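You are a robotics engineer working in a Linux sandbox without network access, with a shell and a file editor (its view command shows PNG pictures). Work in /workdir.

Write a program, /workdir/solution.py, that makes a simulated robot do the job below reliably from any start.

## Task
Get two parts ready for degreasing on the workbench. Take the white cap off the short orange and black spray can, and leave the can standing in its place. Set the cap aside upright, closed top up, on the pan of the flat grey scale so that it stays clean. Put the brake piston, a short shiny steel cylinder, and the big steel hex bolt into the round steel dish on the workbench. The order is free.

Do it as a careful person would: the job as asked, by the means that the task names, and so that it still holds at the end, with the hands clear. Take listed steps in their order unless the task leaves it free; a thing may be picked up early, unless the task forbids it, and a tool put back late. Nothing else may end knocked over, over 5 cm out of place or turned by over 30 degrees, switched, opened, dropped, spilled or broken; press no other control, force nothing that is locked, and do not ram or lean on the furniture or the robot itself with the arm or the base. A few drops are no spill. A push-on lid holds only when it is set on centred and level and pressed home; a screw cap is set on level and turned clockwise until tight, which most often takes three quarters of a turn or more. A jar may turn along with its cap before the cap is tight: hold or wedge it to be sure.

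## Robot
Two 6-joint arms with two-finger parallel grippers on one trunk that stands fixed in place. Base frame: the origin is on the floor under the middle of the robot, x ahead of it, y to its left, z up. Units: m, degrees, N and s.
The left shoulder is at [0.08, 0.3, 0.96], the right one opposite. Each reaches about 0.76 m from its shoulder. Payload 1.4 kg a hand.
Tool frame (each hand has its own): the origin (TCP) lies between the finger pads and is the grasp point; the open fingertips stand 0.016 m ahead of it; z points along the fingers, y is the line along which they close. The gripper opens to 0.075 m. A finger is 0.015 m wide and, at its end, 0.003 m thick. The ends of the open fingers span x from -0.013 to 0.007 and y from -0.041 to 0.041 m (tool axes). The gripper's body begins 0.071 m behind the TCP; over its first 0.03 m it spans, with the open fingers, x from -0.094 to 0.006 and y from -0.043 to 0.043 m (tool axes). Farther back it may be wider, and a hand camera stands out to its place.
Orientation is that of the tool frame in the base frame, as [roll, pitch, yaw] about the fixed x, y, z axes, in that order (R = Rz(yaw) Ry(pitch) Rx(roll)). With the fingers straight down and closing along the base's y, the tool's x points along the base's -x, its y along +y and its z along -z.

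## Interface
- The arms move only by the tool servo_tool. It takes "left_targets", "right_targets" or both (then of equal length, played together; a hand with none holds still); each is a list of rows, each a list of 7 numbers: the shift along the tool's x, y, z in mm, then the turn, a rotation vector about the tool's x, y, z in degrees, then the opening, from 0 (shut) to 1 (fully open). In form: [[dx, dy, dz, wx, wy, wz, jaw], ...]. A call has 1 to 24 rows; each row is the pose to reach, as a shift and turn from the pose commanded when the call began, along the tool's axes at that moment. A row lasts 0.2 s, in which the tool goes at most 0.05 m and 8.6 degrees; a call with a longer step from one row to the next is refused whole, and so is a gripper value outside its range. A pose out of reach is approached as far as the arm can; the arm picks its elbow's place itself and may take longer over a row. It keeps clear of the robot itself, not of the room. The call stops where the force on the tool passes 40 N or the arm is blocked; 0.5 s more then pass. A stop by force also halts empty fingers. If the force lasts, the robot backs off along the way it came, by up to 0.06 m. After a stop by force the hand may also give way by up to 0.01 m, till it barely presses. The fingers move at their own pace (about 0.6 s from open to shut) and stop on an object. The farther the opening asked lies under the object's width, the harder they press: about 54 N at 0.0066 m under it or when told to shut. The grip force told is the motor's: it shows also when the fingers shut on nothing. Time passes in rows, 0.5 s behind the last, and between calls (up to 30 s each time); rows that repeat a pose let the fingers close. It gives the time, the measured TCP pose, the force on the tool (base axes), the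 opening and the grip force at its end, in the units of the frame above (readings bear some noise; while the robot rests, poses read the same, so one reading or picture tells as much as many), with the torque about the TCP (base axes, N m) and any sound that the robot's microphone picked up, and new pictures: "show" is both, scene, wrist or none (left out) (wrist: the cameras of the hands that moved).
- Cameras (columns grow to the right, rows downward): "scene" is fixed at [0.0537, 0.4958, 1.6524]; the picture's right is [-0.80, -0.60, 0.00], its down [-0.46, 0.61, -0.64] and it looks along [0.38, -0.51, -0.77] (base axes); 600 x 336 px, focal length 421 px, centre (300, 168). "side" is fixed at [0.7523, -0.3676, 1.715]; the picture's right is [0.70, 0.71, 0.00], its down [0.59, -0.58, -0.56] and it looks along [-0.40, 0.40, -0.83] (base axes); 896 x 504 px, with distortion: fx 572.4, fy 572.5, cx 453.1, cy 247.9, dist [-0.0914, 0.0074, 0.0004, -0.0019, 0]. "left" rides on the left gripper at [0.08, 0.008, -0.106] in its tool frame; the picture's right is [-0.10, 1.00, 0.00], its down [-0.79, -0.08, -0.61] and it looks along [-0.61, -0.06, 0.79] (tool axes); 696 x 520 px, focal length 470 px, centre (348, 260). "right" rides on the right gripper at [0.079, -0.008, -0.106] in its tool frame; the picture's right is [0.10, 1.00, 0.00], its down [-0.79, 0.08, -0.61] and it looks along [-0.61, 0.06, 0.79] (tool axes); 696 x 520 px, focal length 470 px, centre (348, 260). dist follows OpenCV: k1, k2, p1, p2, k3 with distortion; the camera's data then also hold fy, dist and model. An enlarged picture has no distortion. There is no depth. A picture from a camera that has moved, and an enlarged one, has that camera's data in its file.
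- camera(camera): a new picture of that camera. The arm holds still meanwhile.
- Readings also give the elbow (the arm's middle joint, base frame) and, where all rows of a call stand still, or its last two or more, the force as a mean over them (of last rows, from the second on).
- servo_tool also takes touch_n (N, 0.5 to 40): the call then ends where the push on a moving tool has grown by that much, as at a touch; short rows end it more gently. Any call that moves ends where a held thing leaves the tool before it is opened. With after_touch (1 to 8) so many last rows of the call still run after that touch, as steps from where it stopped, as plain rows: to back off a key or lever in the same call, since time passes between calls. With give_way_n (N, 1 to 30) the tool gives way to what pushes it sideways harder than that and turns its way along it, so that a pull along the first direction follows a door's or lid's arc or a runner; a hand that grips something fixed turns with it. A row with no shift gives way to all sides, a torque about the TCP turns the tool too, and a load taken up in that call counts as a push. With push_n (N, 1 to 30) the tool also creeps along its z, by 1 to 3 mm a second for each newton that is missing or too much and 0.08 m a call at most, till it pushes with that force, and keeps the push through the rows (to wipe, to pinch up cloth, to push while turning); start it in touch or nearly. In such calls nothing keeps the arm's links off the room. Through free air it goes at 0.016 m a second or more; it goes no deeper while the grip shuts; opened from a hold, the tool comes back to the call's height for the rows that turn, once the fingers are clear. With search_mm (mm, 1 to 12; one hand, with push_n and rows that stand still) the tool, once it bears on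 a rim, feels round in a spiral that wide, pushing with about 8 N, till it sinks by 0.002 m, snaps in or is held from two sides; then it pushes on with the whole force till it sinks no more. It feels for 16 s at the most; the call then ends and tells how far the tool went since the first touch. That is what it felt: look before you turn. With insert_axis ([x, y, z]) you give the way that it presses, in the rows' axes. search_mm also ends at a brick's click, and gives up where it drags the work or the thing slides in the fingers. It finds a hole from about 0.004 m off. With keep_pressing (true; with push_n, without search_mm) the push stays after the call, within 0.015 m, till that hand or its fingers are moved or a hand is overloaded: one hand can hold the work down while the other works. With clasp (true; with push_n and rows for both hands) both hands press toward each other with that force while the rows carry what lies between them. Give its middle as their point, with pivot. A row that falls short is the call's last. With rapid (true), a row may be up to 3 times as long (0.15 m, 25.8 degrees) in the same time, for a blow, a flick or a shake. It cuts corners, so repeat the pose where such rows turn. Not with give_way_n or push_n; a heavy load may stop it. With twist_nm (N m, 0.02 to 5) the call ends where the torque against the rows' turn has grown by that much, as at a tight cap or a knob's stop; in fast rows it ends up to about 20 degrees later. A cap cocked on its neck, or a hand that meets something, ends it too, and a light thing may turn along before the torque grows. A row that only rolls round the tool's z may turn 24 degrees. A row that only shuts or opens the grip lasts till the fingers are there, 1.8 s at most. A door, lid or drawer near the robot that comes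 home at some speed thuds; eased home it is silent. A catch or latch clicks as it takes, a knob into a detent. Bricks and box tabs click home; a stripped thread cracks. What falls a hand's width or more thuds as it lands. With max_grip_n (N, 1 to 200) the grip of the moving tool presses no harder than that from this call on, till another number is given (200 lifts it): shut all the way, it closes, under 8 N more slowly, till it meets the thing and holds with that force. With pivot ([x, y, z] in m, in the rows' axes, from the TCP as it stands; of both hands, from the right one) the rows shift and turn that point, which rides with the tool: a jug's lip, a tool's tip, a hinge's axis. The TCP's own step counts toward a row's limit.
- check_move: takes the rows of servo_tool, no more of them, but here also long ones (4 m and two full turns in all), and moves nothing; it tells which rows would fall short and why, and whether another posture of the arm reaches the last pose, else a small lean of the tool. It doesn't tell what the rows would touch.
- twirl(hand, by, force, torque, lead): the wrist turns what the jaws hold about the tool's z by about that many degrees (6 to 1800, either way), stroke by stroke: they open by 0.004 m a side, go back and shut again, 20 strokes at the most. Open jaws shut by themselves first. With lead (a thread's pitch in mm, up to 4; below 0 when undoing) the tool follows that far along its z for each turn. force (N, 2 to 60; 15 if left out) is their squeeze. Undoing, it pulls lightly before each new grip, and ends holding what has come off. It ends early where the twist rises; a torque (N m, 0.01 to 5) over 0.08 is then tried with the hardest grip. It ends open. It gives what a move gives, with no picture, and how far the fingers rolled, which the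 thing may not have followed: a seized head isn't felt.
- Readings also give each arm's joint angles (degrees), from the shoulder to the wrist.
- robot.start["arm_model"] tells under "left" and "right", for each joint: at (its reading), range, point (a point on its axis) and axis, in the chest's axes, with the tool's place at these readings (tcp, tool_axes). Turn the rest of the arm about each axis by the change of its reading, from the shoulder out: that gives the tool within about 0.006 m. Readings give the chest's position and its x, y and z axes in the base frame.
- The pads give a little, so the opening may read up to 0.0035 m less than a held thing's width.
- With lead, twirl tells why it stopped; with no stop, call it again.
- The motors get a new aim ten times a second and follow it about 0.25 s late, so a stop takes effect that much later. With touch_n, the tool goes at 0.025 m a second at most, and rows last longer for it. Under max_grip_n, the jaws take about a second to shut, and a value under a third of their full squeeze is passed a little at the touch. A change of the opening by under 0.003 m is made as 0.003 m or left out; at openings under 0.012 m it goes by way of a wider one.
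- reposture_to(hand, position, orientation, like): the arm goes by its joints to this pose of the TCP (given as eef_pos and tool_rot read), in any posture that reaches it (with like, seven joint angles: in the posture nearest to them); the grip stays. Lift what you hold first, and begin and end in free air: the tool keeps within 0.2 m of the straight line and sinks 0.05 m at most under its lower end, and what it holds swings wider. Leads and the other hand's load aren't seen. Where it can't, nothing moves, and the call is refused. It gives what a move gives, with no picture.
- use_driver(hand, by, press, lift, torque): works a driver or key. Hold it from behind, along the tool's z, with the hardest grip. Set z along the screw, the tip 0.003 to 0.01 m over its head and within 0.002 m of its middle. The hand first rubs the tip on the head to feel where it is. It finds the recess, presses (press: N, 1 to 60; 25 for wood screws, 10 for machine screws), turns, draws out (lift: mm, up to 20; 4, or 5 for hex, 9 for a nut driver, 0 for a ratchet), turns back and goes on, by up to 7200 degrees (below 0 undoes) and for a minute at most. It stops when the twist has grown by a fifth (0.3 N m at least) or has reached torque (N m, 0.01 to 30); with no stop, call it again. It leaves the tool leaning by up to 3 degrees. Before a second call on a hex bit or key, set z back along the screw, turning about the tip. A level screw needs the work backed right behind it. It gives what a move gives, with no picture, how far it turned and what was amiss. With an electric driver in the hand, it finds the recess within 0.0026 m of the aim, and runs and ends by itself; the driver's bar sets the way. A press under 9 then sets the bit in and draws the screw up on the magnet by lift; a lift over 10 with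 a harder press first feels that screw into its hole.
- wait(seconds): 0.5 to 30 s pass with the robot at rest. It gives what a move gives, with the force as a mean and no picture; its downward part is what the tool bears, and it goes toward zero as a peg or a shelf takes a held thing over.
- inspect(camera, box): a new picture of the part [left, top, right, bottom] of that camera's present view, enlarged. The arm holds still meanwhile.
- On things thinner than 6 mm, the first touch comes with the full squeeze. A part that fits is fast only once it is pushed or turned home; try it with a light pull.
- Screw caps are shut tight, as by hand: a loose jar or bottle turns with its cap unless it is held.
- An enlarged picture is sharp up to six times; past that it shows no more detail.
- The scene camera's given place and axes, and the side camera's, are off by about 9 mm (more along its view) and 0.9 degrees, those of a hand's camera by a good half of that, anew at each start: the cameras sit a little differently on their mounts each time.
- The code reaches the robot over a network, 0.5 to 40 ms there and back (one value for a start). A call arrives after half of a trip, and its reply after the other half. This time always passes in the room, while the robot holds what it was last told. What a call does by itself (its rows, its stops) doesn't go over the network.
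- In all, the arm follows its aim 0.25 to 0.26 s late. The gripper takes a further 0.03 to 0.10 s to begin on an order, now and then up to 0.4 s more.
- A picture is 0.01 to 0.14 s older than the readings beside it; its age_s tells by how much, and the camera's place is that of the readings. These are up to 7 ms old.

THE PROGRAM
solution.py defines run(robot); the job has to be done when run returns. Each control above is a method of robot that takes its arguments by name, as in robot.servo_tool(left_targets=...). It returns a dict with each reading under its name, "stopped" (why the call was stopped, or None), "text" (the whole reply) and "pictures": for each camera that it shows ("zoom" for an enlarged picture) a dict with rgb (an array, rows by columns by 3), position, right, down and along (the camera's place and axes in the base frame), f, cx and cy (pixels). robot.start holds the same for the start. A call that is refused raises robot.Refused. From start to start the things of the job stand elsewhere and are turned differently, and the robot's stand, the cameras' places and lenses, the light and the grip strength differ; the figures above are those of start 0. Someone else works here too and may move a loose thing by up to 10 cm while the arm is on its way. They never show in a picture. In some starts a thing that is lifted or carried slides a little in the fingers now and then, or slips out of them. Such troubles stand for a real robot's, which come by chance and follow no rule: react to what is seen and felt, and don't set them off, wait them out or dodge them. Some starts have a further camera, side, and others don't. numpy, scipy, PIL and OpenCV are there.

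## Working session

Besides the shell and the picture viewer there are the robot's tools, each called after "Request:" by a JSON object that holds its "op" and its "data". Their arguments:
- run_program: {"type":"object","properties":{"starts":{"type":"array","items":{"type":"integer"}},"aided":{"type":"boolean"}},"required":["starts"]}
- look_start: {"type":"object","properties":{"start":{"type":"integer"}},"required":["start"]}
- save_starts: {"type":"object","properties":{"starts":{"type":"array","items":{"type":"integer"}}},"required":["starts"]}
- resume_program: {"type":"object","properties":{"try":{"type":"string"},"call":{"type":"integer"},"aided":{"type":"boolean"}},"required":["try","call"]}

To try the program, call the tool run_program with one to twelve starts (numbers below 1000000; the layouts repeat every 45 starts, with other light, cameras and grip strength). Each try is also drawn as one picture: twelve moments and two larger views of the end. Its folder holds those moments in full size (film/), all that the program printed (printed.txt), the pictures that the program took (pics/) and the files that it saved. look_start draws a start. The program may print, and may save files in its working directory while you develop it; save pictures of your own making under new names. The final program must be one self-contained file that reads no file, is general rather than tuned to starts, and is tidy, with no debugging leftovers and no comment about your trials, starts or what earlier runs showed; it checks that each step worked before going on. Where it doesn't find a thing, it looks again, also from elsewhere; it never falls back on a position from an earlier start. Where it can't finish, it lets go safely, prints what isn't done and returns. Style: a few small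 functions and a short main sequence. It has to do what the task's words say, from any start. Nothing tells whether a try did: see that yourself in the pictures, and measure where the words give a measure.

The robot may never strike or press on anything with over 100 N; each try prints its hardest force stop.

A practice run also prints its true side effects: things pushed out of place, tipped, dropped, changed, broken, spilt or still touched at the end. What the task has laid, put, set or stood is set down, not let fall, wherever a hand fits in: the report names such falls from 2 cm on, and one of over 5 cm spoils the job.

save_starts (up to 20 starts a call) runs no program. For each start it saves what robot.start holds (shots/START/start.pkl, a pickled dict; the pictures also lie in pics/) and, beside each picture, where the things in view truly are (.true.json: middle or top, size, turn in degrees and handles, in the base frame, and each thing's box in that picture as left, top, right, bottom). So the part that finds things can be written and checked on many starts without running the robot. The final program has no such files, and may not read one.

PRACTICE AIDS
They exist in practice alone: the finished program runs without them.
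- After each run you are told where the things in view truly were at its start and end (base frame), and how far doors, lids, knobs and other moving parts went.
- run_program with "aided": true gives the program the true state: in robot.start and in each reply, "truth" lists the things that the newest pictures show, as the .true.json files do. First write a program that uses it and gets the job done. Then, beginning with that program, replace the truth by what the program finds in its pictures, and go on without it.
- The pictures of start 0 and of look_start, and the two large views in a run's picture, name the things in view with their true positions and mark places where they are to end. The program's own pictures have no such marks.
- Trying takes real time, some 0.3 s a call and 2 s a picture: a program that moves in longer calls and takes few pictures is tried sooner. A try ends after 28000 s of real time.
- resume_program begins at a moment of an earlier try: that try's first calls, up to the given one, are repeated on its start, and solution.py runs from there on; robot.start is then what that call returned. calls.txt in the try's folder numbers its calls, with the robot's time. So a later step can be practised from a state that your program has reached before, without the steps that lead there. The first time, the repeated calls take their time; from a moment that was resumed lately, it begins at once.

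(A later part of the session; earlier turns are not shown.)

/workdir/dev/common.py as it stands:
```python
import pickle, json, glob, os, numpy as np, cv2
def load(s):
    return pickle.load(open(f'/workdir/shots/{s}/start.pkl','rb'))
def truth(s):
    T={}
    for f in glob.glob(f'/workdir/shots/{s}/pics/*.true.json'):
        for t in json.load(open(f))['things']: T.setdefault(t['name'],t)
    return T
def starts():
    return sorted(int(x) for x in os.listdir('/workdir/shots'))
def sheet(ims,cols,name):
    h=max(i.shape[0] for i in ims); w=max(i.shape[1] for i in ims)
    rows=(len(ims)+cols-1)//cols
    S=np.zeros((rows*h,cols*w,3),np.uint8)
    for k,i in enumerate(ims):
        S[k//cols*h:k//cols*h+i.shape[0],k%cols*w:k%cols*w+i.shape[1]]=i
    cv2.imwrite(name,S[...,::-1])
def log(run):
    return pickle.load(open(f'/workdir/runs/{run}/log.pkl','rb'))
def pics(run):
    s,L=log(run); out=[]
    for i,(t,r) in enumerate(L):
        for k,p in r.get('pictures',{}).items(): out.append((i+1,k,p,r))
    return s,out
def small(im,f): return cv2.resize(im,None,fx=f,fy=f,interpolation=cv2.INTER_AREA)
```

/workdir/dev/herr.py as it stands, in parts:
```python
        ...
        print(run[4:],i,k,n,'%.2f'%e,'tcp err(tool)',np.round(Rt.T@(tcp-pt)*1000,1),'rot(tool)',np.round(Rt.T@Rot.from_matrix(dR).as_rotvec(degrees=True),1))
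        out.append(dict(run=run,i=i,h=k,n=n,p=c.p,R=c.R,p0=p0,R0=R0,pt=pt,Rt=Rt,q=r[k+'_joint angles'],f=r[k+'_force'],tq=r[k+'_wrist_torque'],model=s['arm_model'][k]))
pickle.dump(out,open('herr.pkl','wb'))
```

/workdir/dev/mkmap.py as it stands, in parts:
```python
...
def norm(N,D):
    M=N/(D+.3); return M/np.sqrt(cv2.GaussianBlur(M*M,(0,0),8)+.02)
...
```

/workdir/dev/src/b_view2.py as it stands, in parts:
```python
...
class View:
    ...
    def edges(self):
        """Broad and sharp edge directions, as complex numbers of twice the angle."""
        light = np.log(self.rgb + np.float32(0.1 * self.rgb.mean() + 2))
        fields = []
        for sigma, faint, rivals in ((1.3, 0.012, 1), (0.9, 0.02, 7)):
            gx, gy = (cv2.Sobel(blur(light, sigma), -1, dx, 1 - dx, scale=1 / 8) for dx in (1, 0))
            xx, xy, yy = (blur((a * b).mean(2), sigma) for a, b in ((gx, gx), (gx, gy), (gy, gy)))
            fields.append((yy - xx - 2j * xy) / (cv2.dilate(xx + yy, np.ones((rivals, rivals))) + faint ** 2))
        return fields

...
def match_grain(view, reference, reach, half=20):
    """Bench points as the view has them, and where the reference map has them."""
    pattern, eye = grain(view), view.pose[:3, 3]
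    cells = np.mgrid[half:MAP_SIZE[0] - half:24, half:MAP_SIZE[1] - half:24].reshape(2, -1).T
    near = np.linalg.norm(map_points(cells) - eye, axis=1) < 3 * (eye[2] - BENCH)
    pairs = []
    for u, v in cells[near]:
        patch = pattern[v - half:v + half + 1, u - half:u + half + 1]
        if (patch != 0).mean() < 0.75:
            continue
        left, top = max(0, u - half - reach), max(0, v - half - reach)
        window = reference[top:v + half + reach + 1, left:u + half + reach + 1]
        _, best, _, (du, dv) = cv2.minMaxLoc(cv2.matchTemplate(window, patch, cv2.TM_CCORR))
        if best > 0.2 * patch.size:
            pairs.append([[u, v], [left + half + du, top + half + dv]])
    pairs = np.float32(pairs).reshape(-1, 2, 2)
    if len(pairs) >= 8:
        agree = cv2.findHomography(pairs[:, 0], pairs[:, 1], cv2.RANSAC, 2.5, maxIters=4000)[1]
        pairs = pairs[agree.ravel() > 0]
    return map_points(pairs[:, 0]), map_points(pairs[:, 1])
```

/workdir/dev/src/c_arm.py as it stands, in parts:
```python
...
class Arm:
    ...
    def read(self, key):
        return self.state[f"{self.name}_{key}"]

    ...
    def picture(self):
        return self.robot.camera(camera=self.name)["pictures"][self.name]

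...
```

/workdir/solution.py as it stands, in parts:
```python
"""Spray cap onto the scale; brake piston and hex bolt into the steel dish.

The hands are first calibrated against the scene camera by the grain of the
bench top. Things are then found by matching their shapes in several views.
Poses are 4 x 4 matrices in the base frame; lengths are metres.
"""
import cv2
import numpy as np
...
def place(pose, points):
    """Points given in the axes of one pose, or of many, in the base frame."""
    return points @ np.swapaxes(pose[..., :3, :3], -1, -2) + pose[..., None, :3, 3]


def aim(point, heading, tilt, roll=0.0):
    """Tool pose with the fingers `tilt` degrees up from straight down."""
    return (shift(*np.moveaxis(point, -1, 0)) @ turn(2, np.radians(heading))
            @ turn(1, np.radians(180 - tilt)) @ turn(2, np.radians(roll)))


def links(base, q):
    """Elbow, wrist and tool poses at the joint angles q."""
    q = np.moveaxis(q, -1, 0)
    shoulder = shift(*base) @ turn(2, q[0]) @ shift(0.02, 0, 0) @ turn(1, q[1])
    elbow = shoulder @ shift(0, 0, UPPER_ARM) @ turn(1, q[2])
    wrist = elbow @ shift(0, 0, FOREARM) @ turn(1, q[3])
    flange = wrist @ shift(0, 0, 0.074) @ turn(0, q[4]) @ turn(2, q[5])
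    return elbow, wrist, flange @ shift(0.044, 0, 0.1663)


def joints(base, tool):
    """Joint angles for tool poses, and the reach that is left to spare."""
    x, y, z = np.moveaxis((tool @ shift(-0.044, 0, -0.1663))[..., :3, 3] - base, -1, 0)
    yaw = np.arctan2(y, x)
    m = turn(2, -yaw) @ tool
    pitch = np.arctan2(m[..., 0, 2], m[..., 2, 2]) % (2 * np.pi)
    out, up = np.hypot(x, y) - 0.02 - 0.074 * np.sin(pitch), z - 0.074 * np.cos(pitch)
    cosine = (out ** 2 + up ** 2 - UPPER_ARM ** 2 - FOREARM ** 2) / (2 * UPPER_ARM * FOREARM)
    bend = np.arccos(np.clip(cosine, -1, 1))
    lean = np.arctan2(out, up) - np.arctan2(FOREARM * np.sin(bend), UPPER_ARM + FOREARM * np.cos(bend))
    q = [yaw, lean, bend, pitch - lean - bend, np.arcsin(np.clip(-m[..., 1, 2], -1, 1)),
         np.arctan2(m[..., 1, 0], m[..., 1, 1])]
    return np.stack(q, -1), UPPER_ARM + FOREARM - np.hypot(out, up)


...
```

```bash
cd /workdir/dev; python - <<'E'
from common import *
s,L=log('011_start2')
seen=set()
for (n,k),r in L:
    if n not in seen: seen.add(n); print(n,list(r.keys()),repr(r['text'][-260:]),'\n')
print([ (n,r.get('time_s')) for (n,k),r in L][:30])
for (n,k),r in L:
    if r.get('stopped'): print(n,{a:b for a,b in k.items() if 'targ' not in a},r['stopped'])
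print(s['arm_model']['right'])
E
sed -n 1,200p ../runs/011_start2/notes.txt | cut -c1-210 | sed -n 22,48p
```

```text
servo_tool ['stopped', 'text', 'time_s', 'left_eef_pos', 'left_tool_rot', 'left_force', 'left_wrist_torque', 'left_grip_width', 'left_finger_force', 'left_joint angles', 'left_elbow', 'right_eef_pos', 'right_tool_rot', 'right_force', 'right_wrist_torque', 'right_grip_width', 'right_finger_force', 'right_joint angles', 'right_elbow', "left joints allow a turn about the tool's z of", 'chest position', 'chest axes', 'truth', 'pictures'] "t angles: [-0.3, 26.7, 0.0, 93.4, 59.9, 89.3, -0.2]\nright_elbow: [0.1991, -0.3011, 1.1959]\nleft joints allow a turn about the tool's z of: [120.0, -120.0]\nchest position: [0.0001, -0.0001, 0.9599]\nchest axes: [[1.0, 0.0, 0.0], [0.0, 1.0, 0.0], [0.0, 0.0, 1.0]]" 

inspect ['stopped', 'text', '3.00 times; it has an f, cx and cy of its own', 'truth', 'pictures'] '3.00 times; it has an f, cx and cy of its own' 

camera ['stopped', 'text', 'taken', 'truth', 'pictures'] 'taken' 

[('servo_tool', 1.0), ('servo_tool', 3.2), ('servo_tool', 4.1), ('servo_tool', 6.9), ('inspect', None), ('inspect', None), ('inspect', None), ('inspect', None), ('inspect', None), ('inspect', None), ('inspect', None), ('inspect', None), ('inspect', None), ('servo_tool', 9.6), ('camera', None), ('servo_tool', 11.6), ('camera', None), ('servo_tool', 14.0), ('camera', None), ('servo_tool', 16.0), ('camera', None), ('servo_tool', 17.8), ('camera', None), ('servo_tool', 20.0), ('servo_tool', 24.0), ('camera', None), ('servo_tool', 26.0), ('camera', None), ('servo_tool', 28.4), ('camera', None)]
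servo_tool {'touch_n': 4} stopped in row 2 (left hand): the force on the tool changed by as much as was asked; the commanded pose now lies on the row's line, as far along as the tool got
{'at': [-0.24, 26.75, 0.0, 93.39, 59.92, 89.34, -0.24], 'range': [[-148.0, 173.0], [-88.0, 118.0], [0.0, 0.0], [2.0, 175.0], [-88.0, 88.0], [2.0, 178.0], [-118.0, 118.0]], 'point': [[0.06, -0.3, -0.0409], [0.08, -0.3001, 0.0], [0.08, -0.3001, 0.0], [0.1988, -0.3006, 0.2358], [0.4408, -0.3016, 0.1646], [0.4802, -0.3017, 0.0906], [0.4407, -0.3012, 0.0553]], 'axis': [[0.0, 0.0, 1.0], [0.0041, 1.0, 0.0], [0.0, 0.0, 0.0], [0.0041, 1.0, 0.0], [0.0041, 1.0, 0.0], [-1.0, 0.0041, 0.001], [-0.001, 0.0116, -0.9999]], 'slides': [False, False, False, False, False, False, False], 'tcp': [0.3966, -0.2997, -0.0756], 'tool_axes': [[-1.0, 0.0, 0.001], [0.0, 0.9999, 0.0116], [-0.001, 0.0116, -0.9999]]}
   #33 32.2 right 6 rows [57.5, 127.0, 0.8, -0.6, -5.3, -0.4, 1.0]  -> [0.2584, -0.208, 1.043] F [3.7, 0.3, 3.5] w 0.075 0.1  
   #35 34.4 right 8 rows [80.6, -91.2, -34.7, 15.1, -0.2, 31.6, 1.0]  -> [0.2212, -0.3274, 1.0406] F [1.6, 1.1, 1.7] w 0.075 0.1  
mount True [0.0808, -0.0048, -0.1077]
reg True 50 0.4743
reg True 50 0.3451
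reg True 50 0.4278
reg True 50 0.2971
reg True 50 0.2621
err [0.6746, 0.0525, -0.2013, -0.0853, 1.8877, 1.0225] [-1.9701, -3.8228, 2.8709, 3.2642, 0.6209, -0.7612] [-0.2619, 0.1188, 1.1914]
   #36 41.4 right 23 rows [-190.2, 328.5, 144.8, -67.6, -50.4, -48.4, 1.0]  -> [0.5067, -0.0467, 0.9958] F [-0.5, -1.0, 1.9] w 0.075 0.0  
   #37 42.1 right 1 rows [2.0, -0.1, 3.6, -0.9, 0.2, -0.0, 1.0]  -> [0.5054, -0.0441, 0.987] F [-6.7, -1.8, 0.5] w 0.075 0.1  
   #38 42.9 right 1 rows [-6.5, -2.4, 0.9, 0.2, -0.3, -0.7, 1.0]  -> [0.5089, -0.0434, 0.9928] F [-3.0, -0.9, -0.1] w 0.075 0.1  
   #40 44.9 right 7 rows [39.7, -0.0, 62.7, 0.2, 0.2, -0.2, 1.0]  -> [0.5278, 0.0114, 0.9498] F [-4.8, -2.3, 1.1] w 0.075 0.1  
   #41 45.7 right 1 rows [1.6, -2.1, 1.4, 0.4, -0.1, 0.2, 1.0]  -> [0.5307, 0.0124, 0.9488] F [-5.1, -2.2, -1.5] w 0.075 0.0  
right pose [0.5293, 0.0118, 0.9491] tilt 85.2036 F [-5.1, -2.2, -1.5] 0.075
   #43 47.4 right 2 rows [0.0, 0.0, 0.0, 0.0, 0.0, 0.0, 0.0] {'max_grip_n': 60} -> [0.5315, 0.0126, 0.9489] F [-2.1, -1.6, 1.0] w 0.065 54.5  ['left_mean force: [1.0, -0.53, 1.02]', 'right_mean force: [-2.27, -
right pose [0.53, 0.012, 0.9492] tilt 85.2719 F [-2.1, -1.6, 1.0] 0.065
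   #44 51.4 left 17 rows [-217.2, -306.2, 90.9, 41.4, -21.4, 49.5, 1.0]  -> [0.5001, 0.0694, 1.0512] F [-3.4, 1.8, -0.4] w 0.075 0.1  
   #45 52.1 left 1 rows [-4.6, 0.1, 2.5, 0.3, -0.4, 1.3, 1.0]  -> [0.5037, 0.0665, 1.0523] F [-6.2, 1.6, -2.4] w 0.075 0.1  
   #47 53.9 left 6 rows [-0.2, -0.4, 64.8, 0.1, -0.0, 0.1, 1.0]  -> [0.5297, 0.0248, 1.0132] F [-5.8, 2.5, -2.6] w 0.075 0.0  
   #48 54.7 left 1 rows [0.5, 1.9, 2.0, -0.6, 0.1, -0.8, 1.0]  -> [0.5324, 0.0238, 1.0122] F [-4.6, 2.6, -0.2] w 0.075 0.0  
left pose [0.5314, 0.0189, 1.0121] tilt 50.0568 F [-4.6, 2.6, -0.2] 0.075
   #50 56.1 left 2 rows [0.0, 0.0, 0.0, 0.0, 0.0, 0.0, 0.0] {'max_grip_n': 45} -> [0.5315, 0.0227, 1.0119] F [-2.7, 1.9, -0.5] w 0.0645 41.2  ['left_mean force: [-4.43, 2.18, -0.21]', 'right_mean force: [-1.9, 
left pose [0.5305, 0.0178, 1.0118] tilt 49.9698 F [-2.7, 1.9, -0.5] 0.0645
   #54 57.0 left 1 rows [-3.8, -0.0, -3.2, -0.0, 0.0, 0.0, 0.0]  -> [0.5317, 0.0228, 1.0121] F [-7.7, 2.7, -4.9] w 0.0645 41.0  
left pose [0.5307, 0.0179, 1.012] tilt 49.773 F [-7.7, 2.7, -4.9] 0.0645
right pose [0.5302, 0.0121, 0.9493] tilt 85.3025 F [-2.7, -1.6, 1.5] 0.065
```

```bash
cd /workdir/dev; mkdir -p old; cp -r src old/src1; python - <<'E'
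from common import *
import collections
c=collections.Counter()
for s in starts():
    for k,p in load(s)['pictures'].items(): c[k,'dist' in p,p['rgb'].shape]+=1
print(c)
E
rm src/a2_body.py src/b_view2.py src/x_*.py
cat > src/a_geom.py <<'E'
"""Spray cap onto the scale; brake piston and hex bolt into the steel dish.

The hands are calibrated against the scene camera by the grain of the bench top.
Things are found by matching their shapes in several views, and are looked at
again before every grip and set-down. Poses are 4 x 4 matrices in the base frame.
A spot is a thing's (x, y, z of its foot, yaw). Lengths are metres.
"""
from functools import cached_property

import cv2
import numpy as np
from scipy.optimize import least_squares
from scipy.spatial.transform import Rotation

BENCH = 0.85
FULL_OPENING = 0.075
UPPER_ARM, FOREARM = 0.264, 0.2522
JOINT_LOW = np.radians([-140, -85, -1, -85, -85, -114])
JOINT_HIGH = np.radians([140, 115, 158, 85, 85, 114])
RANDOM = np.random.default_rng(0)


class Trouble(Exception):
    """A step did not work; the hands withdraw and the bench is looked over again."""


# ---------------------------------------------------------------- geometry

def grid(*axes):
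    return np.stack(np.meshgrid(*axes, indexing="ij"), -1).reshape(-1, len(axes))


def shift(x, y, z):
    pose = np.tile(np.eye(4), np.broadcast(x, y, z).shape + (1, 1))
    pose[..., 0, 3], pose[..., 1, 3], pose[..., 2, 3] = x, y, z
    return pose


def turn(axis, angle):
    i, j = (axis + 1) % 3, (axis + 2) % 3
    pose = np.tile(np.eye(4), np.shape(angle) + (1, 1))
    pose[..., i, i] = pose[..., j, j] = np.cos(angle)
    pose[..., j, i], pose[..., i, j] = np.sin(angle), -np.sin(angle)
    return pose


def frame(position, rotation):
    pose = shift(*position)
    pose[:3, :3] = rotation.as_matrix()
    return pose


def twist(six):
    return frame(six[:3], Rotation.from_rotvec(six[3:]))


def place(pose, points):
    """Points given in the axes of one pose, or of many, in the base frame."""
    return points @ np.swapaxes(pose[..., :3, :3], -1, -2) + pose[..., None, :3, 3]


def aim(point, heading, tilt, roll=0.0):
    """Tool pose with the fingers `tilt` degrees up from straight down."""
    return (shift(*np.moveaxis(point, -1, 0)) @ turn(2, np.radians(heading))
            @ turn(1, np.radians(180 - tilt)) @ turn(2, np.radians(roll)))


def raised(pose, up, back=0.0):
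    """The pose moved up, and back along its fingers."""
    return shift(0, 0, up) @ pose @ shift(0, 0, -back)


def links(base, q):
    """Elbow, wrist and tool poses at the joint angles q."""
    q = np.moveaxis(q, -1, 0)
    shoulder = shift(*base) @ turn(2, q[0]) @ shift(0.02, 0, 0) @ turn(1, q[1])
    elbow = shoulder @ shift(0, 0, UPPER_ARM) @ turn(1, q[2])
    wrist = elbow @ shift(0, 0, FOREARM) @ turn(1, q[3])
    flange = wrist @ shift(0, 0, 0.074) @ turn(0, q[4]) @ turn(2, q[5])
    return elbow, wrist, flange @ shift(0.044, 0, 0.1663)


def joints(base, tool):
    """Joint angles for tool poses, and the reach that is left to spare."""
    x, y, z = np.moveaxis((tool @ shift(-0.044, 0, -0.1663))[..., :3, 3] - base, -1, 0)
    yaw = np.arctan2(y, x)
    m = turn(2, -yaw) @ tool
    pitch = np.arctan2(m[..., 0, 2], m[..., 2, 2]) % (2 * np.pi)
    out, up = np.hypot(x, y) - 0.02 - 0.074 * np.sin(pitch), z - 0.074 * np.cos(pitch)
    cosine = (out ** 2 + up ** 2 - UPPER_ARM ** 2 - FOREARM ** 2) / (2 * UPPER_ARM * FOREARM)
    bend = np.arccos(np.clip(cosine, -1, 1))
    lean = np.arctan2(out, up) - np.arctan2(FOREARM * np.sin(bend), UPPER_ARM + FOREARM * np.cos(bend))
    q = [yaw, lean, bend, pitch - lean - bend, np.arcsin(np.clip(-m[..., 1, 2], -1, 1)),
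         np.arctan2(m[..., 1, 0], m[..., 1, 1])]
    return np.stack(q, -1), UPPER_ARM + FOREARM - np.hypot(out, up)


def ball_gaps(balls, others):
    """For each ball (x, y, z, radius), the gap to the nearest of the others."""
    a, b = np.float32(balls), np.float32(others)
    squares = ((a[..., :3] ** 2).sum(-1)[..., None] + (b[..., :3] ** 2).sum(-1)[..., None, :]
               - 2 * a[..., :3] @ np.swapaxes(b[..., :3], -1, -2))
    return (np.sqrt(abs(squares)) - b[..., None, :, 3]).min(-1) - a[..., 3]


def drum_gaps(balls, drums):
    """For each ball, the gap to the nearest upright drum (x, y, bottom, top, bore, radius)."""
    x, y, z, size = np.float32(np.moveaxis(balls, -1, 0))
    gaps = np.ones_like(x)
    for centre_x, centre_y, _, top, bore, radius in drums:
        off = np.hypot(x - centre_x, y - centre_y)
        out, up = np.maximum(off - radius, bore - off), z - top
        gaps = np.minimum(gaps, np.where((out > 0) & (up > 0), np.hypot(out, up), np.maximum(out, up)) - size)
    return gaps


def optimise(merit, *ranges, count=1200):
    """The values within the ranges that have the highest merit, and that merit."""
    low, high = np.transpose(ranges)
    trials = RANDOM.uniform(low, high, (count, len(ranges)))
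    for spread in (0.15, 0.08, 0.04, 0.02):
        best = trials[np.argsort(-merit(*trials.T))[:count // 40]]
        kin = np.repeat(best, 12, 0)
        trials = np.r_[best, np.clip(kin + RANDOM.normal(0, spread, kin.shape) * (high - low), low, high)]
    merits = merit(*trials.T)
    return trials[merits.argmax()], merits.max()
E
cat > src/b_view.py <<'E'


# ---------------------------------------------------------------- pictures

MAP_CORNER, MAP_CELL, MAP_SIZE = np.array([0.25, -0.6]), 0.001, (650, 1200)


def blur(image, sigma):
    return cv2.GaussianBlur(image, (0, 0), sigma)


def camera_pose(picture):
    axes = np.transpose([picture["right"], picture["down"], picture["along"]])
    return frame(picture["position"], Rotation.from_matrix(axes))


def lens_of(picture):
    return np.array([[picture["f"], 0, picture["cx"] - 0.5], [0, picture["f"], picture["cy"] - 0.5], [0, 0, 1]])


def on_bench(pose, rays):
    """Where rays, given in the axes of a camera at this pose, meet the bench."""
    rays = rays @ pose[:3, :3].T
    return pose[:3, 3] + rays * (BENCH - pose[2, 3]) / np.minimum(rays[:, 2:], -1e-6)


class View:
    """A picture, the pose of its camera, and which of its pixels are free to use."""

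    def __init__(self, picture, pose):
        self.rgb, self.lens, self.pose = picture["rgb"], lens_of(picture), pose
        self.free = np.pad(np.ones(np.subtract(self.rgb.shape[:2], 2), np.uint8), 1)

    def rays(self, points):
        return (points - self.pose[:3, 3]) @ self.pose[:3, :3]

    def project(self, points):
        seen = self.rays(points) @ self.lens.T
        return seen[..., :2] / np.maximum(seen[..., 2:], 1e-3)

    def pixels(self, seen):
        """Row and column indices of projected points; those outside fall on the border."""
        return tuple(np.clip(seen[..., 1 - k] + 0.5, 0, self.free.shape[k] - 1).astype(int) for k in (0, 1))

    def hide_balls(self, balls):
        for centre, depth, radius in zip(self.project(balls[:, :3]), self.rays(balls[:, :3])[:, 2], balls[:, 3]):
            if depth > 1.5 * radius:
                cv2.circle(self.free, tuple(centre.astype(int)), int(radius * self.lens[0, 0] / depth), 0, -1)
        return self

    def hide_drums(self, drums):
        for x, y, bottom, top, _, radius in drums:
            angle, z = grid(np.arange(24) * np.pi / 12, [bottom, top]).T
            rims = np.c_[x + radius * np.cos(angle), y + radius * np.sin(angle), z]
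            rims = rims[self.rays(rims)[:, 2] > 0.01]
            if len(rims):
                cv2.fillConvexPoly(self.free, cv2.convexHull(np.int32(self.project(rims))), 0)

    @cached_property
    def edges(self):
        """Broad and sharp edge directions, as complex numbers of twice the angle."""
        light = np.log(self.rgb + np.float32(0.1 * self.rgb.mean() + 2))
        fields = []
        for sigma, faint, rivals in ((1.3, 0.012, 1), (0.9, 0.02, 7)):
            gx, gy = (cv2.Sobel(blur(light, sigma), -1, dx, 1 - dx, scale=1 / 8) for dx in (1, 0))
            xx, xy, yy = (blur((a * b).mean(2), sigma) for a, b in ((gx, gx), (gx, gy), (gy, gy)))
            fields.append((yy - xx - 2j * xy) / (cv2.dilate(xx + yy, np.ones((rivals, rivals))) + faint ** 2))
        return fields

    @cached_property
    def colours(self):
        """How well each pixel answers to a few descriptions, from 0 to 1; plain is like its surroundings."""
        def tone(rgb):
            red, green, blue = np.moveaxis(np.log(rgb + np.float32(4)), -1, 0)
            return np.stack([(red - green) / 0.1, (red - blue) / 0.17, green / 0.5], -1)

        here = tone(blur(self.rgb, 1))
        around = tone(cv2.resize(cv2.medianBlur(self.rgb[::4, ::4].copy(), 41), self.free.shape[::-1]))
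        plain = np.exp(-np.sum((here - around) ** 2, -1))
        wood = (abs(here[..., 0] - 1.7) < 2) & (abs(here[..., 1] - 3) < 2.5) & (here[..., 2] > 6.6)
        redness, warmth, light = np.moveaxis(here - np.median(here[wood] if wood.any() else here[0], 0), -1, 0)
        maps = {"plain": plain, "odd": 1 - plain, "orange": np.minimum(redness, warmth) - 1, "green": -redness - 1,
                "dark": -2 * light, "pale": np.minimum(light + 1.5, 1.5 - warmth)}
        return {name: np.clip(values, 0, 1) for name, values in maps.items()}

    def grain(self):
        """Map of the bench's fine pattern at unit contrast, zero off the wood; columns run along x."""
        cells = np.c_[np.eye(3, 2) * MAP_CELL, np.r_[MAP_CORNER, BENCH] - self.pose[:3, 3]]
        warp = self.lens @ self.pose[:3, :3].T @ cells
        top = np.float32(cv2.warpPerspective(self.rgb, warp, MAP_SIZE, flags=cv2.WARP_INVERSE_MAP | cv2.INTER_LINEAR))
        rows, columns = np.ogrid[:MAP_SIZE[1], :MAP_SIZE[0]]
        top[warp[2, 0] * columns + warp[2, 1] * rows + warp[2, 2] <= 0] = 0
        red, green, blue = np.log(np.moveaxis(blur(top, 1.5), 2, 0) + 4)
        wood = (abs(red - green - 0.17) < 0.22) & (abs(green - blue - 0.33) < 0.28) & (green > 3.5)
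        light = np.log(top.mean(2) + 8)
        band = blur(light, 1) - blur(light, 4)
        return band / np.sqrt(blur(band ** 2, 6) + 1e-5) * cv2.erode(np.uint8(wood), np.ones((5, 5)))


def map_points(cells):
    return np.c_[MAP_CORNER + MAP_CELL * cells, np.full(len(cells), BENCH)]


def match_grain(view, reference, reach, half=20):
    """Bench points as the view has them, and where the reference map has them."""
    pattern, eye = view.grain(), view.pose[:3, 3]
    cells = grid(*(range(half, size - half, 24) for size in MAP_SIZE))
    pairs = []
    for u, v in cells[np.linalg.norm(map_points(cells) - eye, axis=1) < 3 * (eye[2] - BENCH)]:
        patch = pattern[v - half:v + half + 1, u - half:u + half + 1]
        if (patch != 0).mean() < 0.75:
            continue
        left, top = max(0, u - half - reach), max(0, v - half - reach)
        window = reference[top:v + half + reach + 1, left:u + half + reach + 1]
        _, best, _, (du, dv) = cv2.minMaxLoc(cv2.matchTemplate(window, patch, cv2.TM_CCORR))
        if best > 0.2 * patch.size:
            pairs.append([[u, v], [left + half + du, top + half + dv]])
    pairs = np.float32(pairs).reshape(-1, 2, 2)
    if len(pairs) >= 8:
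        agree = cv2.findHomography(pairs[:, 0], pairs[:, 1], cv2.RANSAC, 2.5, maxIters=4000)[1]
        pairs = pairs[agree.ravel() > 0]
    return map_points(pairs[:, 0]), map_points(pairs[:, 1])
E
cat > src/c_find.py <<'E'


# ---------------------------------------------------------------- shapes

def arc(along, radius, count, span=150):
    """Points and tangents on a ring about the axis, centred on the side that faces the camera."""
    angle = np.radians(span) * ((np.arange(count) + 0.5) / count - 0.5)
    sin, cos = np.sin(angle), np.cos(angle)
    return np.c_[radius * sin, -radius * cos, np.full(count, along), cos, sin, 0 * sin]


def line(start, end, count):
    run = np.subtract(end, start)
    return np.c_[np.linspace(start, end, count), np.tile(run / np.linalg.norm(run), (count, 1))]


def flanks(start, end, radius, count):
    return np.concatenate([line([x, 0, start], [x, 0, end], count) for x in (radius, -radius)])


def rectangle(near, far, half, z, count):
    corners = np.array([[near, -half, z], [far, -half, z], [far, half, z], [near, half, z]])
    sides = zip(corners, np.roll(corners, 1, 0))
    return np.concatenate([line(0.9 * a + 0.1 * b, 0.1 * a + 0.9 * b, count) for a, b in sides])


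class Shape:
    """A thing's edges, colours and bulk in its own axes.

    Round things have their axis along z; `lying` is the height of that axis where it is level.
    A match counts from the score `least` on, and a view counts in full from `detail` pixels a metre on.
    """

    def __init__(self, outline, colours=(), bulk=(), least=0.4, detail=1000, turns=(0,), lying=None, boxy=False):
        self.parts = [(name, np.concatenate(rows)) for name, *rows in [("outline", *outline), *colours]]
        self.bulk, self.least, self.detail = np.array(bulk), least, detail
        self.turns, self.lying, self.boxy = np.radians(turns), lying, boxy

    def drums(self, spot):
        """The upright drums that enclose the thing; bulk holds their x, y, height, bore and radius."""
        centres = place(shift(*spot[:3]) @ turn(2, spot[3]), self.bulk[:, :3] * [1, 1, 0])
        return np.c_[centres, spot[2] + self.bulk[:, 2], self.bulk[:, 3:]]

    def frames(self, spots, eye):
        """The shape's axes at the spots; a round shape turns its -y side to the eye."""
        frames = shift(*(spots[:, :3] + [0, 0, self.lying or 0]).T) @ turn(2, spots[:, 3])
        if not self.boxy:
            axis = frames[:, :3, 0 if self.lying else 2].copy()
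            side = np.cross(frames[:, :3, 3] - eye, axis)
            side /= np.linalg.norm(side, axis=1, keepdims=True)
            frames[:, :3, :3] = np.stack([side, np.cross(axis, side), axis], -1)
        return frames

    def evidence(self, view, spots, sharp=False):
        """For each part and spot: the agreement with the view, and the share that is in sight."""
        frames = np.linalg.inv(view.pose) @ self.frames(spots, view.pose[:3, 3])
        to_picture, found = np.float32(view.lens @ frames[:, :3]), []
        for name, rows in self.parts:
            points = to_picture[..., :3] @ np.float32(rows[:, :3].T) + to_picture[..., 3:]
            seen = points[:, :2] / np.maximum(points[:, 2:], 1e-3)
            where = view.pixels(np.moveaxis(seen, 1, -1))
            if name == "outline":
                tangents = to_picture[..., :3] @ np.float32(rows[:, 3:].T)
                run = tangents[:, :2] - seen * tangents[:, 2:]
                run = run[:, 0] - 1j * run[:, 1]
                match = (view.edges[sharp][where] * run ** 2).real / (abs(run) ** 2 + 1e-9)
            else:
                match = view.colours[name][where]
            found.append([(match * view.free[where]).mean(1), view.free[where].mean(1)])
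        detail = view.lens[0, 0] / np.linalg.norm(frames[:, :3, 3], axis=1)
        return np.array(found) * np.minimum(detail / self.detail, 1) ** 3 * np.clip(3 * found[0][1] - 0.6, 0, 1)

    def sight(self, views, spot):
        return sum(self.evidence(view, spot[None])[0, 1, 0] for view in views)

    def score(self, views, spots, sharp=False):
        """Edge agreement over all the views, marked down where the colours are wrong."""
        match, sight = np.moveaxis(sum(self.evidence(view, spots, sharp) for view in views), 1, 0)
        colours = (match[1:] + 0.04) / (sight[1:] + 0.1)
        return match[0] / (sight[0] + 0.15) * np.minimum(0.2 + 1.2 * colours, 1).prod(0)

    def refine(self, views, spot, reach=0.005, rise=0.0):
        """Score and place of the best match close to the spot."""
        swing = (len(self.turns) > 1) / abs(self.parts[0][1][:, :3]).max()
        for step, spans in ((0.0012, (reach, reach, rise, 0.005 * bool(swing))),
                            (0.0005, 0.0015 * np.array([1, 1, bool(rise), bool(swing)]))):
            steps = grid(*(np.arange(-int(span / step), int(span / step) + 1) for span in spans))
            spots = spot + steps * step * [1, 1, 1, swing]
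            spot = spots[self.score(views, spots, sharp=step < 0.001).argmax()]
        return self.score(views, spot[None])[0], spot

    def search(self, views, places):
        """Score and place of the best match at any of the places (x, y, z); each view proposes some."""
        best = 0.0, np.r_[places[0], 0]
        for view in views:
            shown = places[view.free[view.pixels(view.project(places))] > 0]
            spots = np.c_[np.repeat(shown, len(self.turns), 0), np.tile(self.turns, len(shown))]
            if not len(spots):
                continue
            scores = np.concatenate([self.score([view], some) for some in np.array_split(spots, 1 + len(spots) // 20000)])
            for _ in range(6):
                proposed = spots[scores.argmax()]
                scores[np.linalg.norm(spots[:, :2] - proposed[:2], axis=1) < 0.02] = -1
                best = max(best, self.refine(views, proposed), key=lambda match: match[0])
            if best[0] > self.least + 0.12:
                break
        return best


SHAPES = {
    "can": Shape([flanks(0.01, 0.122, 0.033, 12), arc(0.128, 0.033, 12), arc(0.002, 0.033, 8)],
                 [("orange", arc(0.122, 0.033, 8, 120))], [(0, 0, 0.176, -1, 0.034)], least=0.36),
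    "tall can": Shape([flanks(0.01, 0.27, 0.0325, 14), *(arc(z, 0.0325, 8) for z in (0.002, 0.044, 0.282))],
                      [("green", *(arc(z, 0.0325, 5, 120) for z in (0.06, 0.11, 0.19, 0.27)))],
                      [(0, 0, 0.32, -1, 0.04)], least=0.3),
    "cap": Shape([arc(0.0445, 0.0318, 20, 360), flanks(0.005, 0.038, 0.033, 5), arc(0, 0.033, 10)],
                 [("pale", arc(0.02, 0.033, 6, 100), arc(0.046, 0.02, 6, 360))], [(0, 0, 0.046, -1, 0.034)]),
    "scale": Shape([rectangle(-0.072, 0.072, 0.075, 0.033, 6), rectangle(-0.125, 0.075, 0.08, 0.029, 6)],
                   [("dark", line([-0.119, -0.07, 0.029], [-0.119, 0.07, 0.029], 8))],
                   [(x, y, 0.033, -1, 0.045) for x in (-0.09, -0.025, 0.04) for y in (-0.045, 0, 0.045)],
                   least=0.45, turns=range(-12, 13, 3), boxy=True),
    "dish": Shape([arc(0.042, 0.074, 40, 360)], [], [(0, 0, 0.042, 0.068, 0.076), (0, 0, 0.02, 0.06, 0.07)], least=0.48),
    "piston": Shape([arc(0.03, 0.0167, 24, 360), flanks(0.008, 0.026, 0.017, 3), arc(0, 0.017, 4, 120)],
                    [("odd", arc(0.03, 0.013, 8, 360)), ("plain", flanks(0.005, 0.03, 0.026, 4))],
                    [(0, 0, 0.03, -1, 0.017)], least=0.44, detail=1200),
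    "bolt": Shape([flanks(-0.012, 0.026, 0.005, 7), arc(0.03, 0.005, 3), arc(-0.0205, 0.0122, 10, 300),
                   arc(-0.03, 0.008, 3, 120)],
                  [("odd", flanks(-0.015, 0.026, 0.0025, 6)), ("odd", flanks(-0.027, -0.021, 0.007, 3)),
                   ("plain", flanks(-0.003, 0.032, 0.014, 4), flanks(-0.042, -0.048, 0.003, 2)),
                   ("plain", flanks(0.039, 0.047, 0.002, 3))],
                  [(-0.023, 0, 0.018, -1, 0.012), *((x, 0, 0.013, -1, 0.007) for x in (-0.006, 0.004, 0.014, 0.024))],
                  least=0.27, detail=1400, turns=range(0, 360, 12), lying=0.008),
}
OPEN_FINGERS = Shape([line(np.multiply(start, [1, side, 1]), np.multiply(end, [1, side, 1]), count) / ([1000] * 3 + [1] * 3)
                      for side in (1, -1) for start, end, count in (
                          ((5, 37.5, 14.5), (-4, 37.5, 14.5), 4), ((-6, 37.5, 13), (-19, 37.5, -2.3), 5),
                          ((7, 40.2, 11.5), (7, 43.5, -8.5), 6), ((7, 45, -13), (7, 50.5, -28), 3),
                          ((6.5, 38, 14.5), (6.5, 39.3, 14.5), 2))], boxy=True)


def camera_mount(pictures, given):
    """The hand camera's pose on the tool, corrected by where the open fingers show in its pictures."""
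    view = View({**pictures[0], "rgb": np.float32(np.mean([picture["rgb"] for picture in pictures], 0))}, given)
    return shift(*-OPEN_FINGERS.refine([view], np.zeros(4), reach=0.014, rise=0.014)[1][:3]) @ given
E
cat > src/d_arm.py <<'E'


# ---------------------------------------------------------------- arms

def chains(*rows):
    """Balls (x, y, z, radius) from rows of (first ball, last ball, count) in millimetres."""
    return np.concatenate([np.linspace(*row) for row in rows]) / 1000


FINGER = chains(([1, 2, 10, 6], [-5, 12, -52, 14], 6), ([-10, 4, -1, 8], [-50, 11, -46, 14], 5),
                ([-28, 12, -55, 14], [-83, 11, -60, 13], 4))
PALM = chains(*(([-8, y, -74, 15], [-80, y, -74, 15], 4) for y in (-28, 0, 28)),
              ([-46, 0, -100, 33], [-44, 0, -170, 31], 3), ([-5, 0, -120, 7], [60, 0, -120, 7], 6))
WRIST = chains(([0, 0, 0, 45], [-60, 0, 74, 45], 3))
LOWER_ARM = chains(([-20, 0, 0, 60], [-20, 0, 210, 50], 5))
NO_LOAD = np.zeros((0, 4))


def step_sizes(origin, poses):
    """Shift (mm) and turn (degrees) from origin to each pose, in the origin's axes."""
    relative = np.linalg.inv(origin) @ poses
    return np.c_[relative[:, :3, 3] * 1000, Rotation.from_matrix(relative[:, :3, :3]).as_rotvec(degrees=True)]


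class Arm:
    """One arm, moved in true poses: its readings are corrected by the calibration."""

    def __init__(self, robot, readings, name, side):
        self.robot, self.readings, self.name, self.side = robot, readings, name, side
        self.base = np.array([0.06, 0.3 * side, 0.96])
        self.opening, self.load = FULL_OPENING, NO_LOAD
        self.error = np.zeros(15)       # joint offsets, base shift, tool twist
        self.mount = np.linalg.inv(self.reading()) @ camera_pose(robot.start["pictures"][name])

    def width(self):
        return self.readings[f"{self.name}_grip_width"]

    def reading(self):
        spin = Rotation.from_euler("xyz", self.readings[f"{self.name}_tool_rot"], degrees=True)
        return frame(self.readings[f"{self.name}_eef_pos"], spin)

    def true(self, readings, error=None):
        error = self.error if error is None else error
        return links(self.base + error[6:9], joints(self.base, readings)[0] + error[:6])[2] @ twist(error[9:])

    def pose(self):
        return self.true(self.reading())

    def joints(self, poses):
        """Joint readings at true poses, and the reach that is left to spare."""
        q, spare = joints(self.base + self.error[6:9], poses @ np.linalg.inv(twist(self.error[9:])))
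        return q - self.error[:6], spare

    def slack(self, poses):
        """How far the poses lie within the arm's reach and its joints' ranges, as a length."""
        q, spare = self.joints(poses)
        return np.minimum(spare, 0.1 * np.minimum(q - JOINT_LOW, JOINT_HIGH - q).min(-1))

    def bearing(self, point):
        return np.degrees(np.arctan2(point[..., 1] - self.base[1], point[..., 0] - self.base[0]))

    def polar(self, radius, bearing, z, heading, tilt):
        """Tool pose about the shoulder; the angles count toward the robot's middle."""
        angle = np.radians(-self.side * bearing)
        point = np.r_[self.base[:2] + radius * np.array([np.cos(angle), np.sin(angle)]), z]
        return aim(point, -self.side * heading, tilt)

    def balls(self, poses=None, opening=None):
        """The balls that make up the arm and its load, the fingers first."""
        poses = self.pose() if poses is None else poses
        half = np.multiply.outer(self.width() if opening is None else opening, [0, 0.5, 0, 0])[..., None, :]
        elbow, wrist, _ = links(self.base, joints(self.base, poses)[0])
        rest = np.r_[self.load, PALM, [[0.086, 0.008 * self.side, -0.117, 0.015]]]
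        parts = ((poses, FINGER + half), (poses, (FINGER + half) * [1, -1, 1, 1]), (poses, rest),
                 (wrist, WRIST), (elbow, LOWER_ARM))
        centres = np.concatenate([place(pose, part[..., :3]) for pose, part in parts], -2)
        radii = np.r_[FINGER, FINGER, rest, WRIST, LOWER_ARM][:, 3:]
        return np.concatenate([centres, np.broadcast_to(radii, centres[..., :1].shape)], -1)

    def swing(self, start, goal, count):
        """Poses from start to goal, with all the joints turning evenly."""
        part = np.linspace(0, 1, count + 1)[1:, None]
        q = self.joints(start)[0][..., None, :] * (1 - part) + self.joints(goal)[0][..., None, :] * part
        return self.true(links(self.base, q)[2])

    def way(self, start, goal, count=300):
        """Poses from start to goal: straight if they are near, else by the joints."""
        step = step_sizes(start, goal[None])[0]
        if np.linalg.norm(step[:3]) > 90 or np.linalg.norm(step[3:]) > 20:
            return self.swing(start, goal, count)
        parts = np.linspace(0, 1, count + 1)[1:, None] * step
        poses = shift(*parts[:, :3].T / 1000)
        poses[:, :3, :3] = Rotation.from_rotvec(parts[:, 3:], degrees=True).as_matrix()
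        return start @ poses

    def move(self, *goals, pace=1.0, **options):
        """Go smoothly through the goals; returns why the arm was stopped, if it was."""
        stops = [self.pose(), *goals]
        path = np.concatenate([stops[:1], *(self.way(a, b) for a, b in zip(stops, stops[1:]))])
        path = links(self.base, self.joints(path)[0])[2]
        steps = step_sizes(path[:-1], path[1:])
        length = np.cumsum(np.maximum(np.linalg.norm(steps[:, :3], axis=1) / 38,
                                      np.linalg.norm(steps[:, 3:], axis=1) / 6.5)) / pace
        ease = (1 - np.cos(np.linspace(0, np.pi, int(length[-1] * 1.4) + 2)[1:-1])) / 2
        path = np.r_[[self.reading()], path[1:][np.r_[np.searchsorted(length, ease * length[-1]), -1]]]
        for first in range(0, len(path) - 1, 24):
            stopped = self.send(step_sizes(path[first], path[first + 1:first + 25]), **options)
            if stopped:
                return stopped

    def send(self, steps, **options):
        rows = [[*map(float, step), float(np.clip(self.opening / FULL_OPENING, 0, 1))] for step in steps]
        self.readings.update(self.robot.servo_tool(**{f"{self.name}_targets": rows}, **options))
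        return self.readings["stopped"]

    def reach(self, *goals, pace=1.0, within=0.0015):
        """Go through the goals, then creep up to the last one against the joints' friction."""
        for _ in range(6):
            stopped = self.move(*goals, pace=pace)
            if stopped:
                raise Trouble(f"the {self.name} hand was stopped: {stopped}")
            goals = goals[-1:]
            if np.linalg.norm(self.pose()[:3, 3] - goals[0][:3, 3]) < within:
                break

    def grip(self, opening, **options):
        self.opening = opening
        self.send(np.zeros((2, 6)), **options)
        return self.width()

    def shot(self):
        return self.robot.camera(camera=self.name)["pictures"][self.name], self.reading(), self.width()

    def view(self, picture, reading, width):
        pose = self.true(reading)
        return View(picture, pose @ self.mount).hide_balls(self.balls(pose, width))


class Eyes:
    """The scene camera, and the calibration of both hands against it."""

    def __init__(self, robot, arms):
        self.robot, self.arms = robot, arms
        self.plain = robot.start["pictures"]["scene"]
        self.size = np.array(self.plain["rgb"].shape[1::-1])
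        self.given, self.error = camera_pose(self.plain), np.zeros(6)
        self.reference, self.pattern, self.samples = None, None, {arm: [] for arm in arms}

    def view(self, picture):
        view = View(picture, self.given @ twist(self.error))
        return view.hide_balls(np.concatenate([arm.balls() for arm in self.arms]))

    def part(self, corner):
        box = [int(value) for value in (*corner, *(corner + self.size // 3))]
        return self.robot.inspect(camera="scene", box=box)["pictures"]["zoom"]

    def close_up(self, point):
        centre = View(self.plain, self.given @ twist(self.error)).project(point)
        return self.view(self.part(np.clip(centre - self.size // 6, 0, self.size - self.size // 3).astype(int)))

    def whole(self):
        """The scene camera's whole picture, put together from enlarged parts."""
        whole = {key: self.plain[key] * 3 for key in ("f", "cx", "cy")}
        whole["rgb"] = np.zeros((*self.size[::-1] * 3, 3), np.uint8)
        for corner in grid(range(3), range(3)) * (self.size // 3):
            part, (left, top), (width, height) = self.part(corner), corner * 3, self.size // 3 * 3
            warp = np.array([[1, 0, -left], [0, 1, -top], [0, 0, 1]]) @ lens_of(whole) @ np.linalg.inv(lens_of(part))
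            whole["rgb"][top:top + height, left:left + width] = cv2.warpPerspective(
                part["rgb"], warp, (int(width), int(height)), borderMode=cv2.BORDER_REPLICATE)
        if self.reference is None:
            self.reference = View(whole, self.given)
            self.pattern = self.reference.grain()
        return whole

    def register(self, arm, shot):
        """Refine the calibration by a hand's picture, if enough of its grain is recognised."""
        fresh = not self.samples[arm]
        for nudge in np.radians(np.r_[[[0, 0, 0]], np.eye(3), -np.eye(3)] * 4)[:7 if fresh else 1]:
            view = arm.view(*shot)
            view.pose = view.pose @ twist(np.r_[0, 0, 0, nudge])
            here, there = match_grain(view, self.pattern, 60 if fresh else 35)
            if len(here) >= (30 if fresh else 18):
                some = np.linspace(0, len(here) - 1, min(len(here), 50)).astype(int)
                self.samples[arm].append((shot[1], view.rays(here[some]), self.reference.rays(there[some])))
                return self.adjust()

    def adjust(self):
        """Fit the errors of the scene camera and both arms to all the matched grain."""
        arm_spread = [0.01, 0.01, 0.015, 0.05, 0.04, 0.03] + [0.012] * 3 + [0.002] * 3 + [0.01, 0.01, 0.04]
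        spread = np.r_[[0.006] * 3, [0.009] * 3, arm_spread, arm_spread]

        def misfit(scaled):
            scene, *errors = np.split(scaled * spread, [6, 21])
            gaps, scene = [scaled], self.given @ twist(scene)
            for arm, error in zip(self.arms, errors):
                readings = np.reshape([sample[0] for sample in self.samples[arm]], (-1, 4, 4))
                for pose, (_, here, there) in zip(arm.true(readings, error) @ arm.mount, self.samples[arm]):
                    points = on_bench(pose, here)
                    scatter = 0.001 + np.sum((points - pose[:3, 3]) ** 2, 1, keepdims=True) / (pose[2, 3] - BENCH) / 150
                    gaps.append(((points - on_bench(scene, there))[:, :2] / scatter).ravel())
            return np.concatenate(gaps)

        now = np.concatenate([self.error, *(arm.error for arm in self.arms)]) / spread
        fit = least_squares(misfit, now, max_nfev=8)
        self.error, self.arms[0].error, self.arms[1].error = np.split(fit.x * spread, [6, 21])
E
python - <<'E'
import sys; sys.path.insert(0,'/workdir/dev')
from common import *
s,L=log('011_start2')
exec(open('/workdir/dev/src/a_geom.py').read())
from scipy.spatial.transform import Rotation as R
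for (n,k),r in L[:40:6]:
    if n=='servo_tool':
        p=frame(r['right_eef_pos'],R.from_euler('xyz',r['right_tool_rot'],degrees=True)); print(np.degrees(joints(np.array([.06,-.3,.96]),p)[0]).round(1),r['right_joint angles'])
E
```

```text
Counter({('scene', False, (336, 600, 3)): 50, ('right', False, (520, 696, 3)): 50, ('left', False, (520, 696, 3)): 50, ('side', True, (504, 896, 3)): 50})
[-0.3 26.8 79.6 73.7 -0.7 -0.3] [-0.3, 26.7, 0.0, 93.4, 59.9, 89.3, -0.2]
[19.8 -0.1 81.1 89.4 -0.4  0. ] [19.8, -0.1, 0.0, 94.8, 75.6, 89.6, 0.0]
[ -1.    1.   70.8  90.1  -8.  -24.3] [-1.0, 1.0, 0.0, 84.6, 76.3, 81.9, -24.3]
[ 15.   23.2 102.1 -26.5 -54.8  -8.3] [15.0, 23.2, 0.0, 115.9, -40.4, 35.3, -8.3]
```

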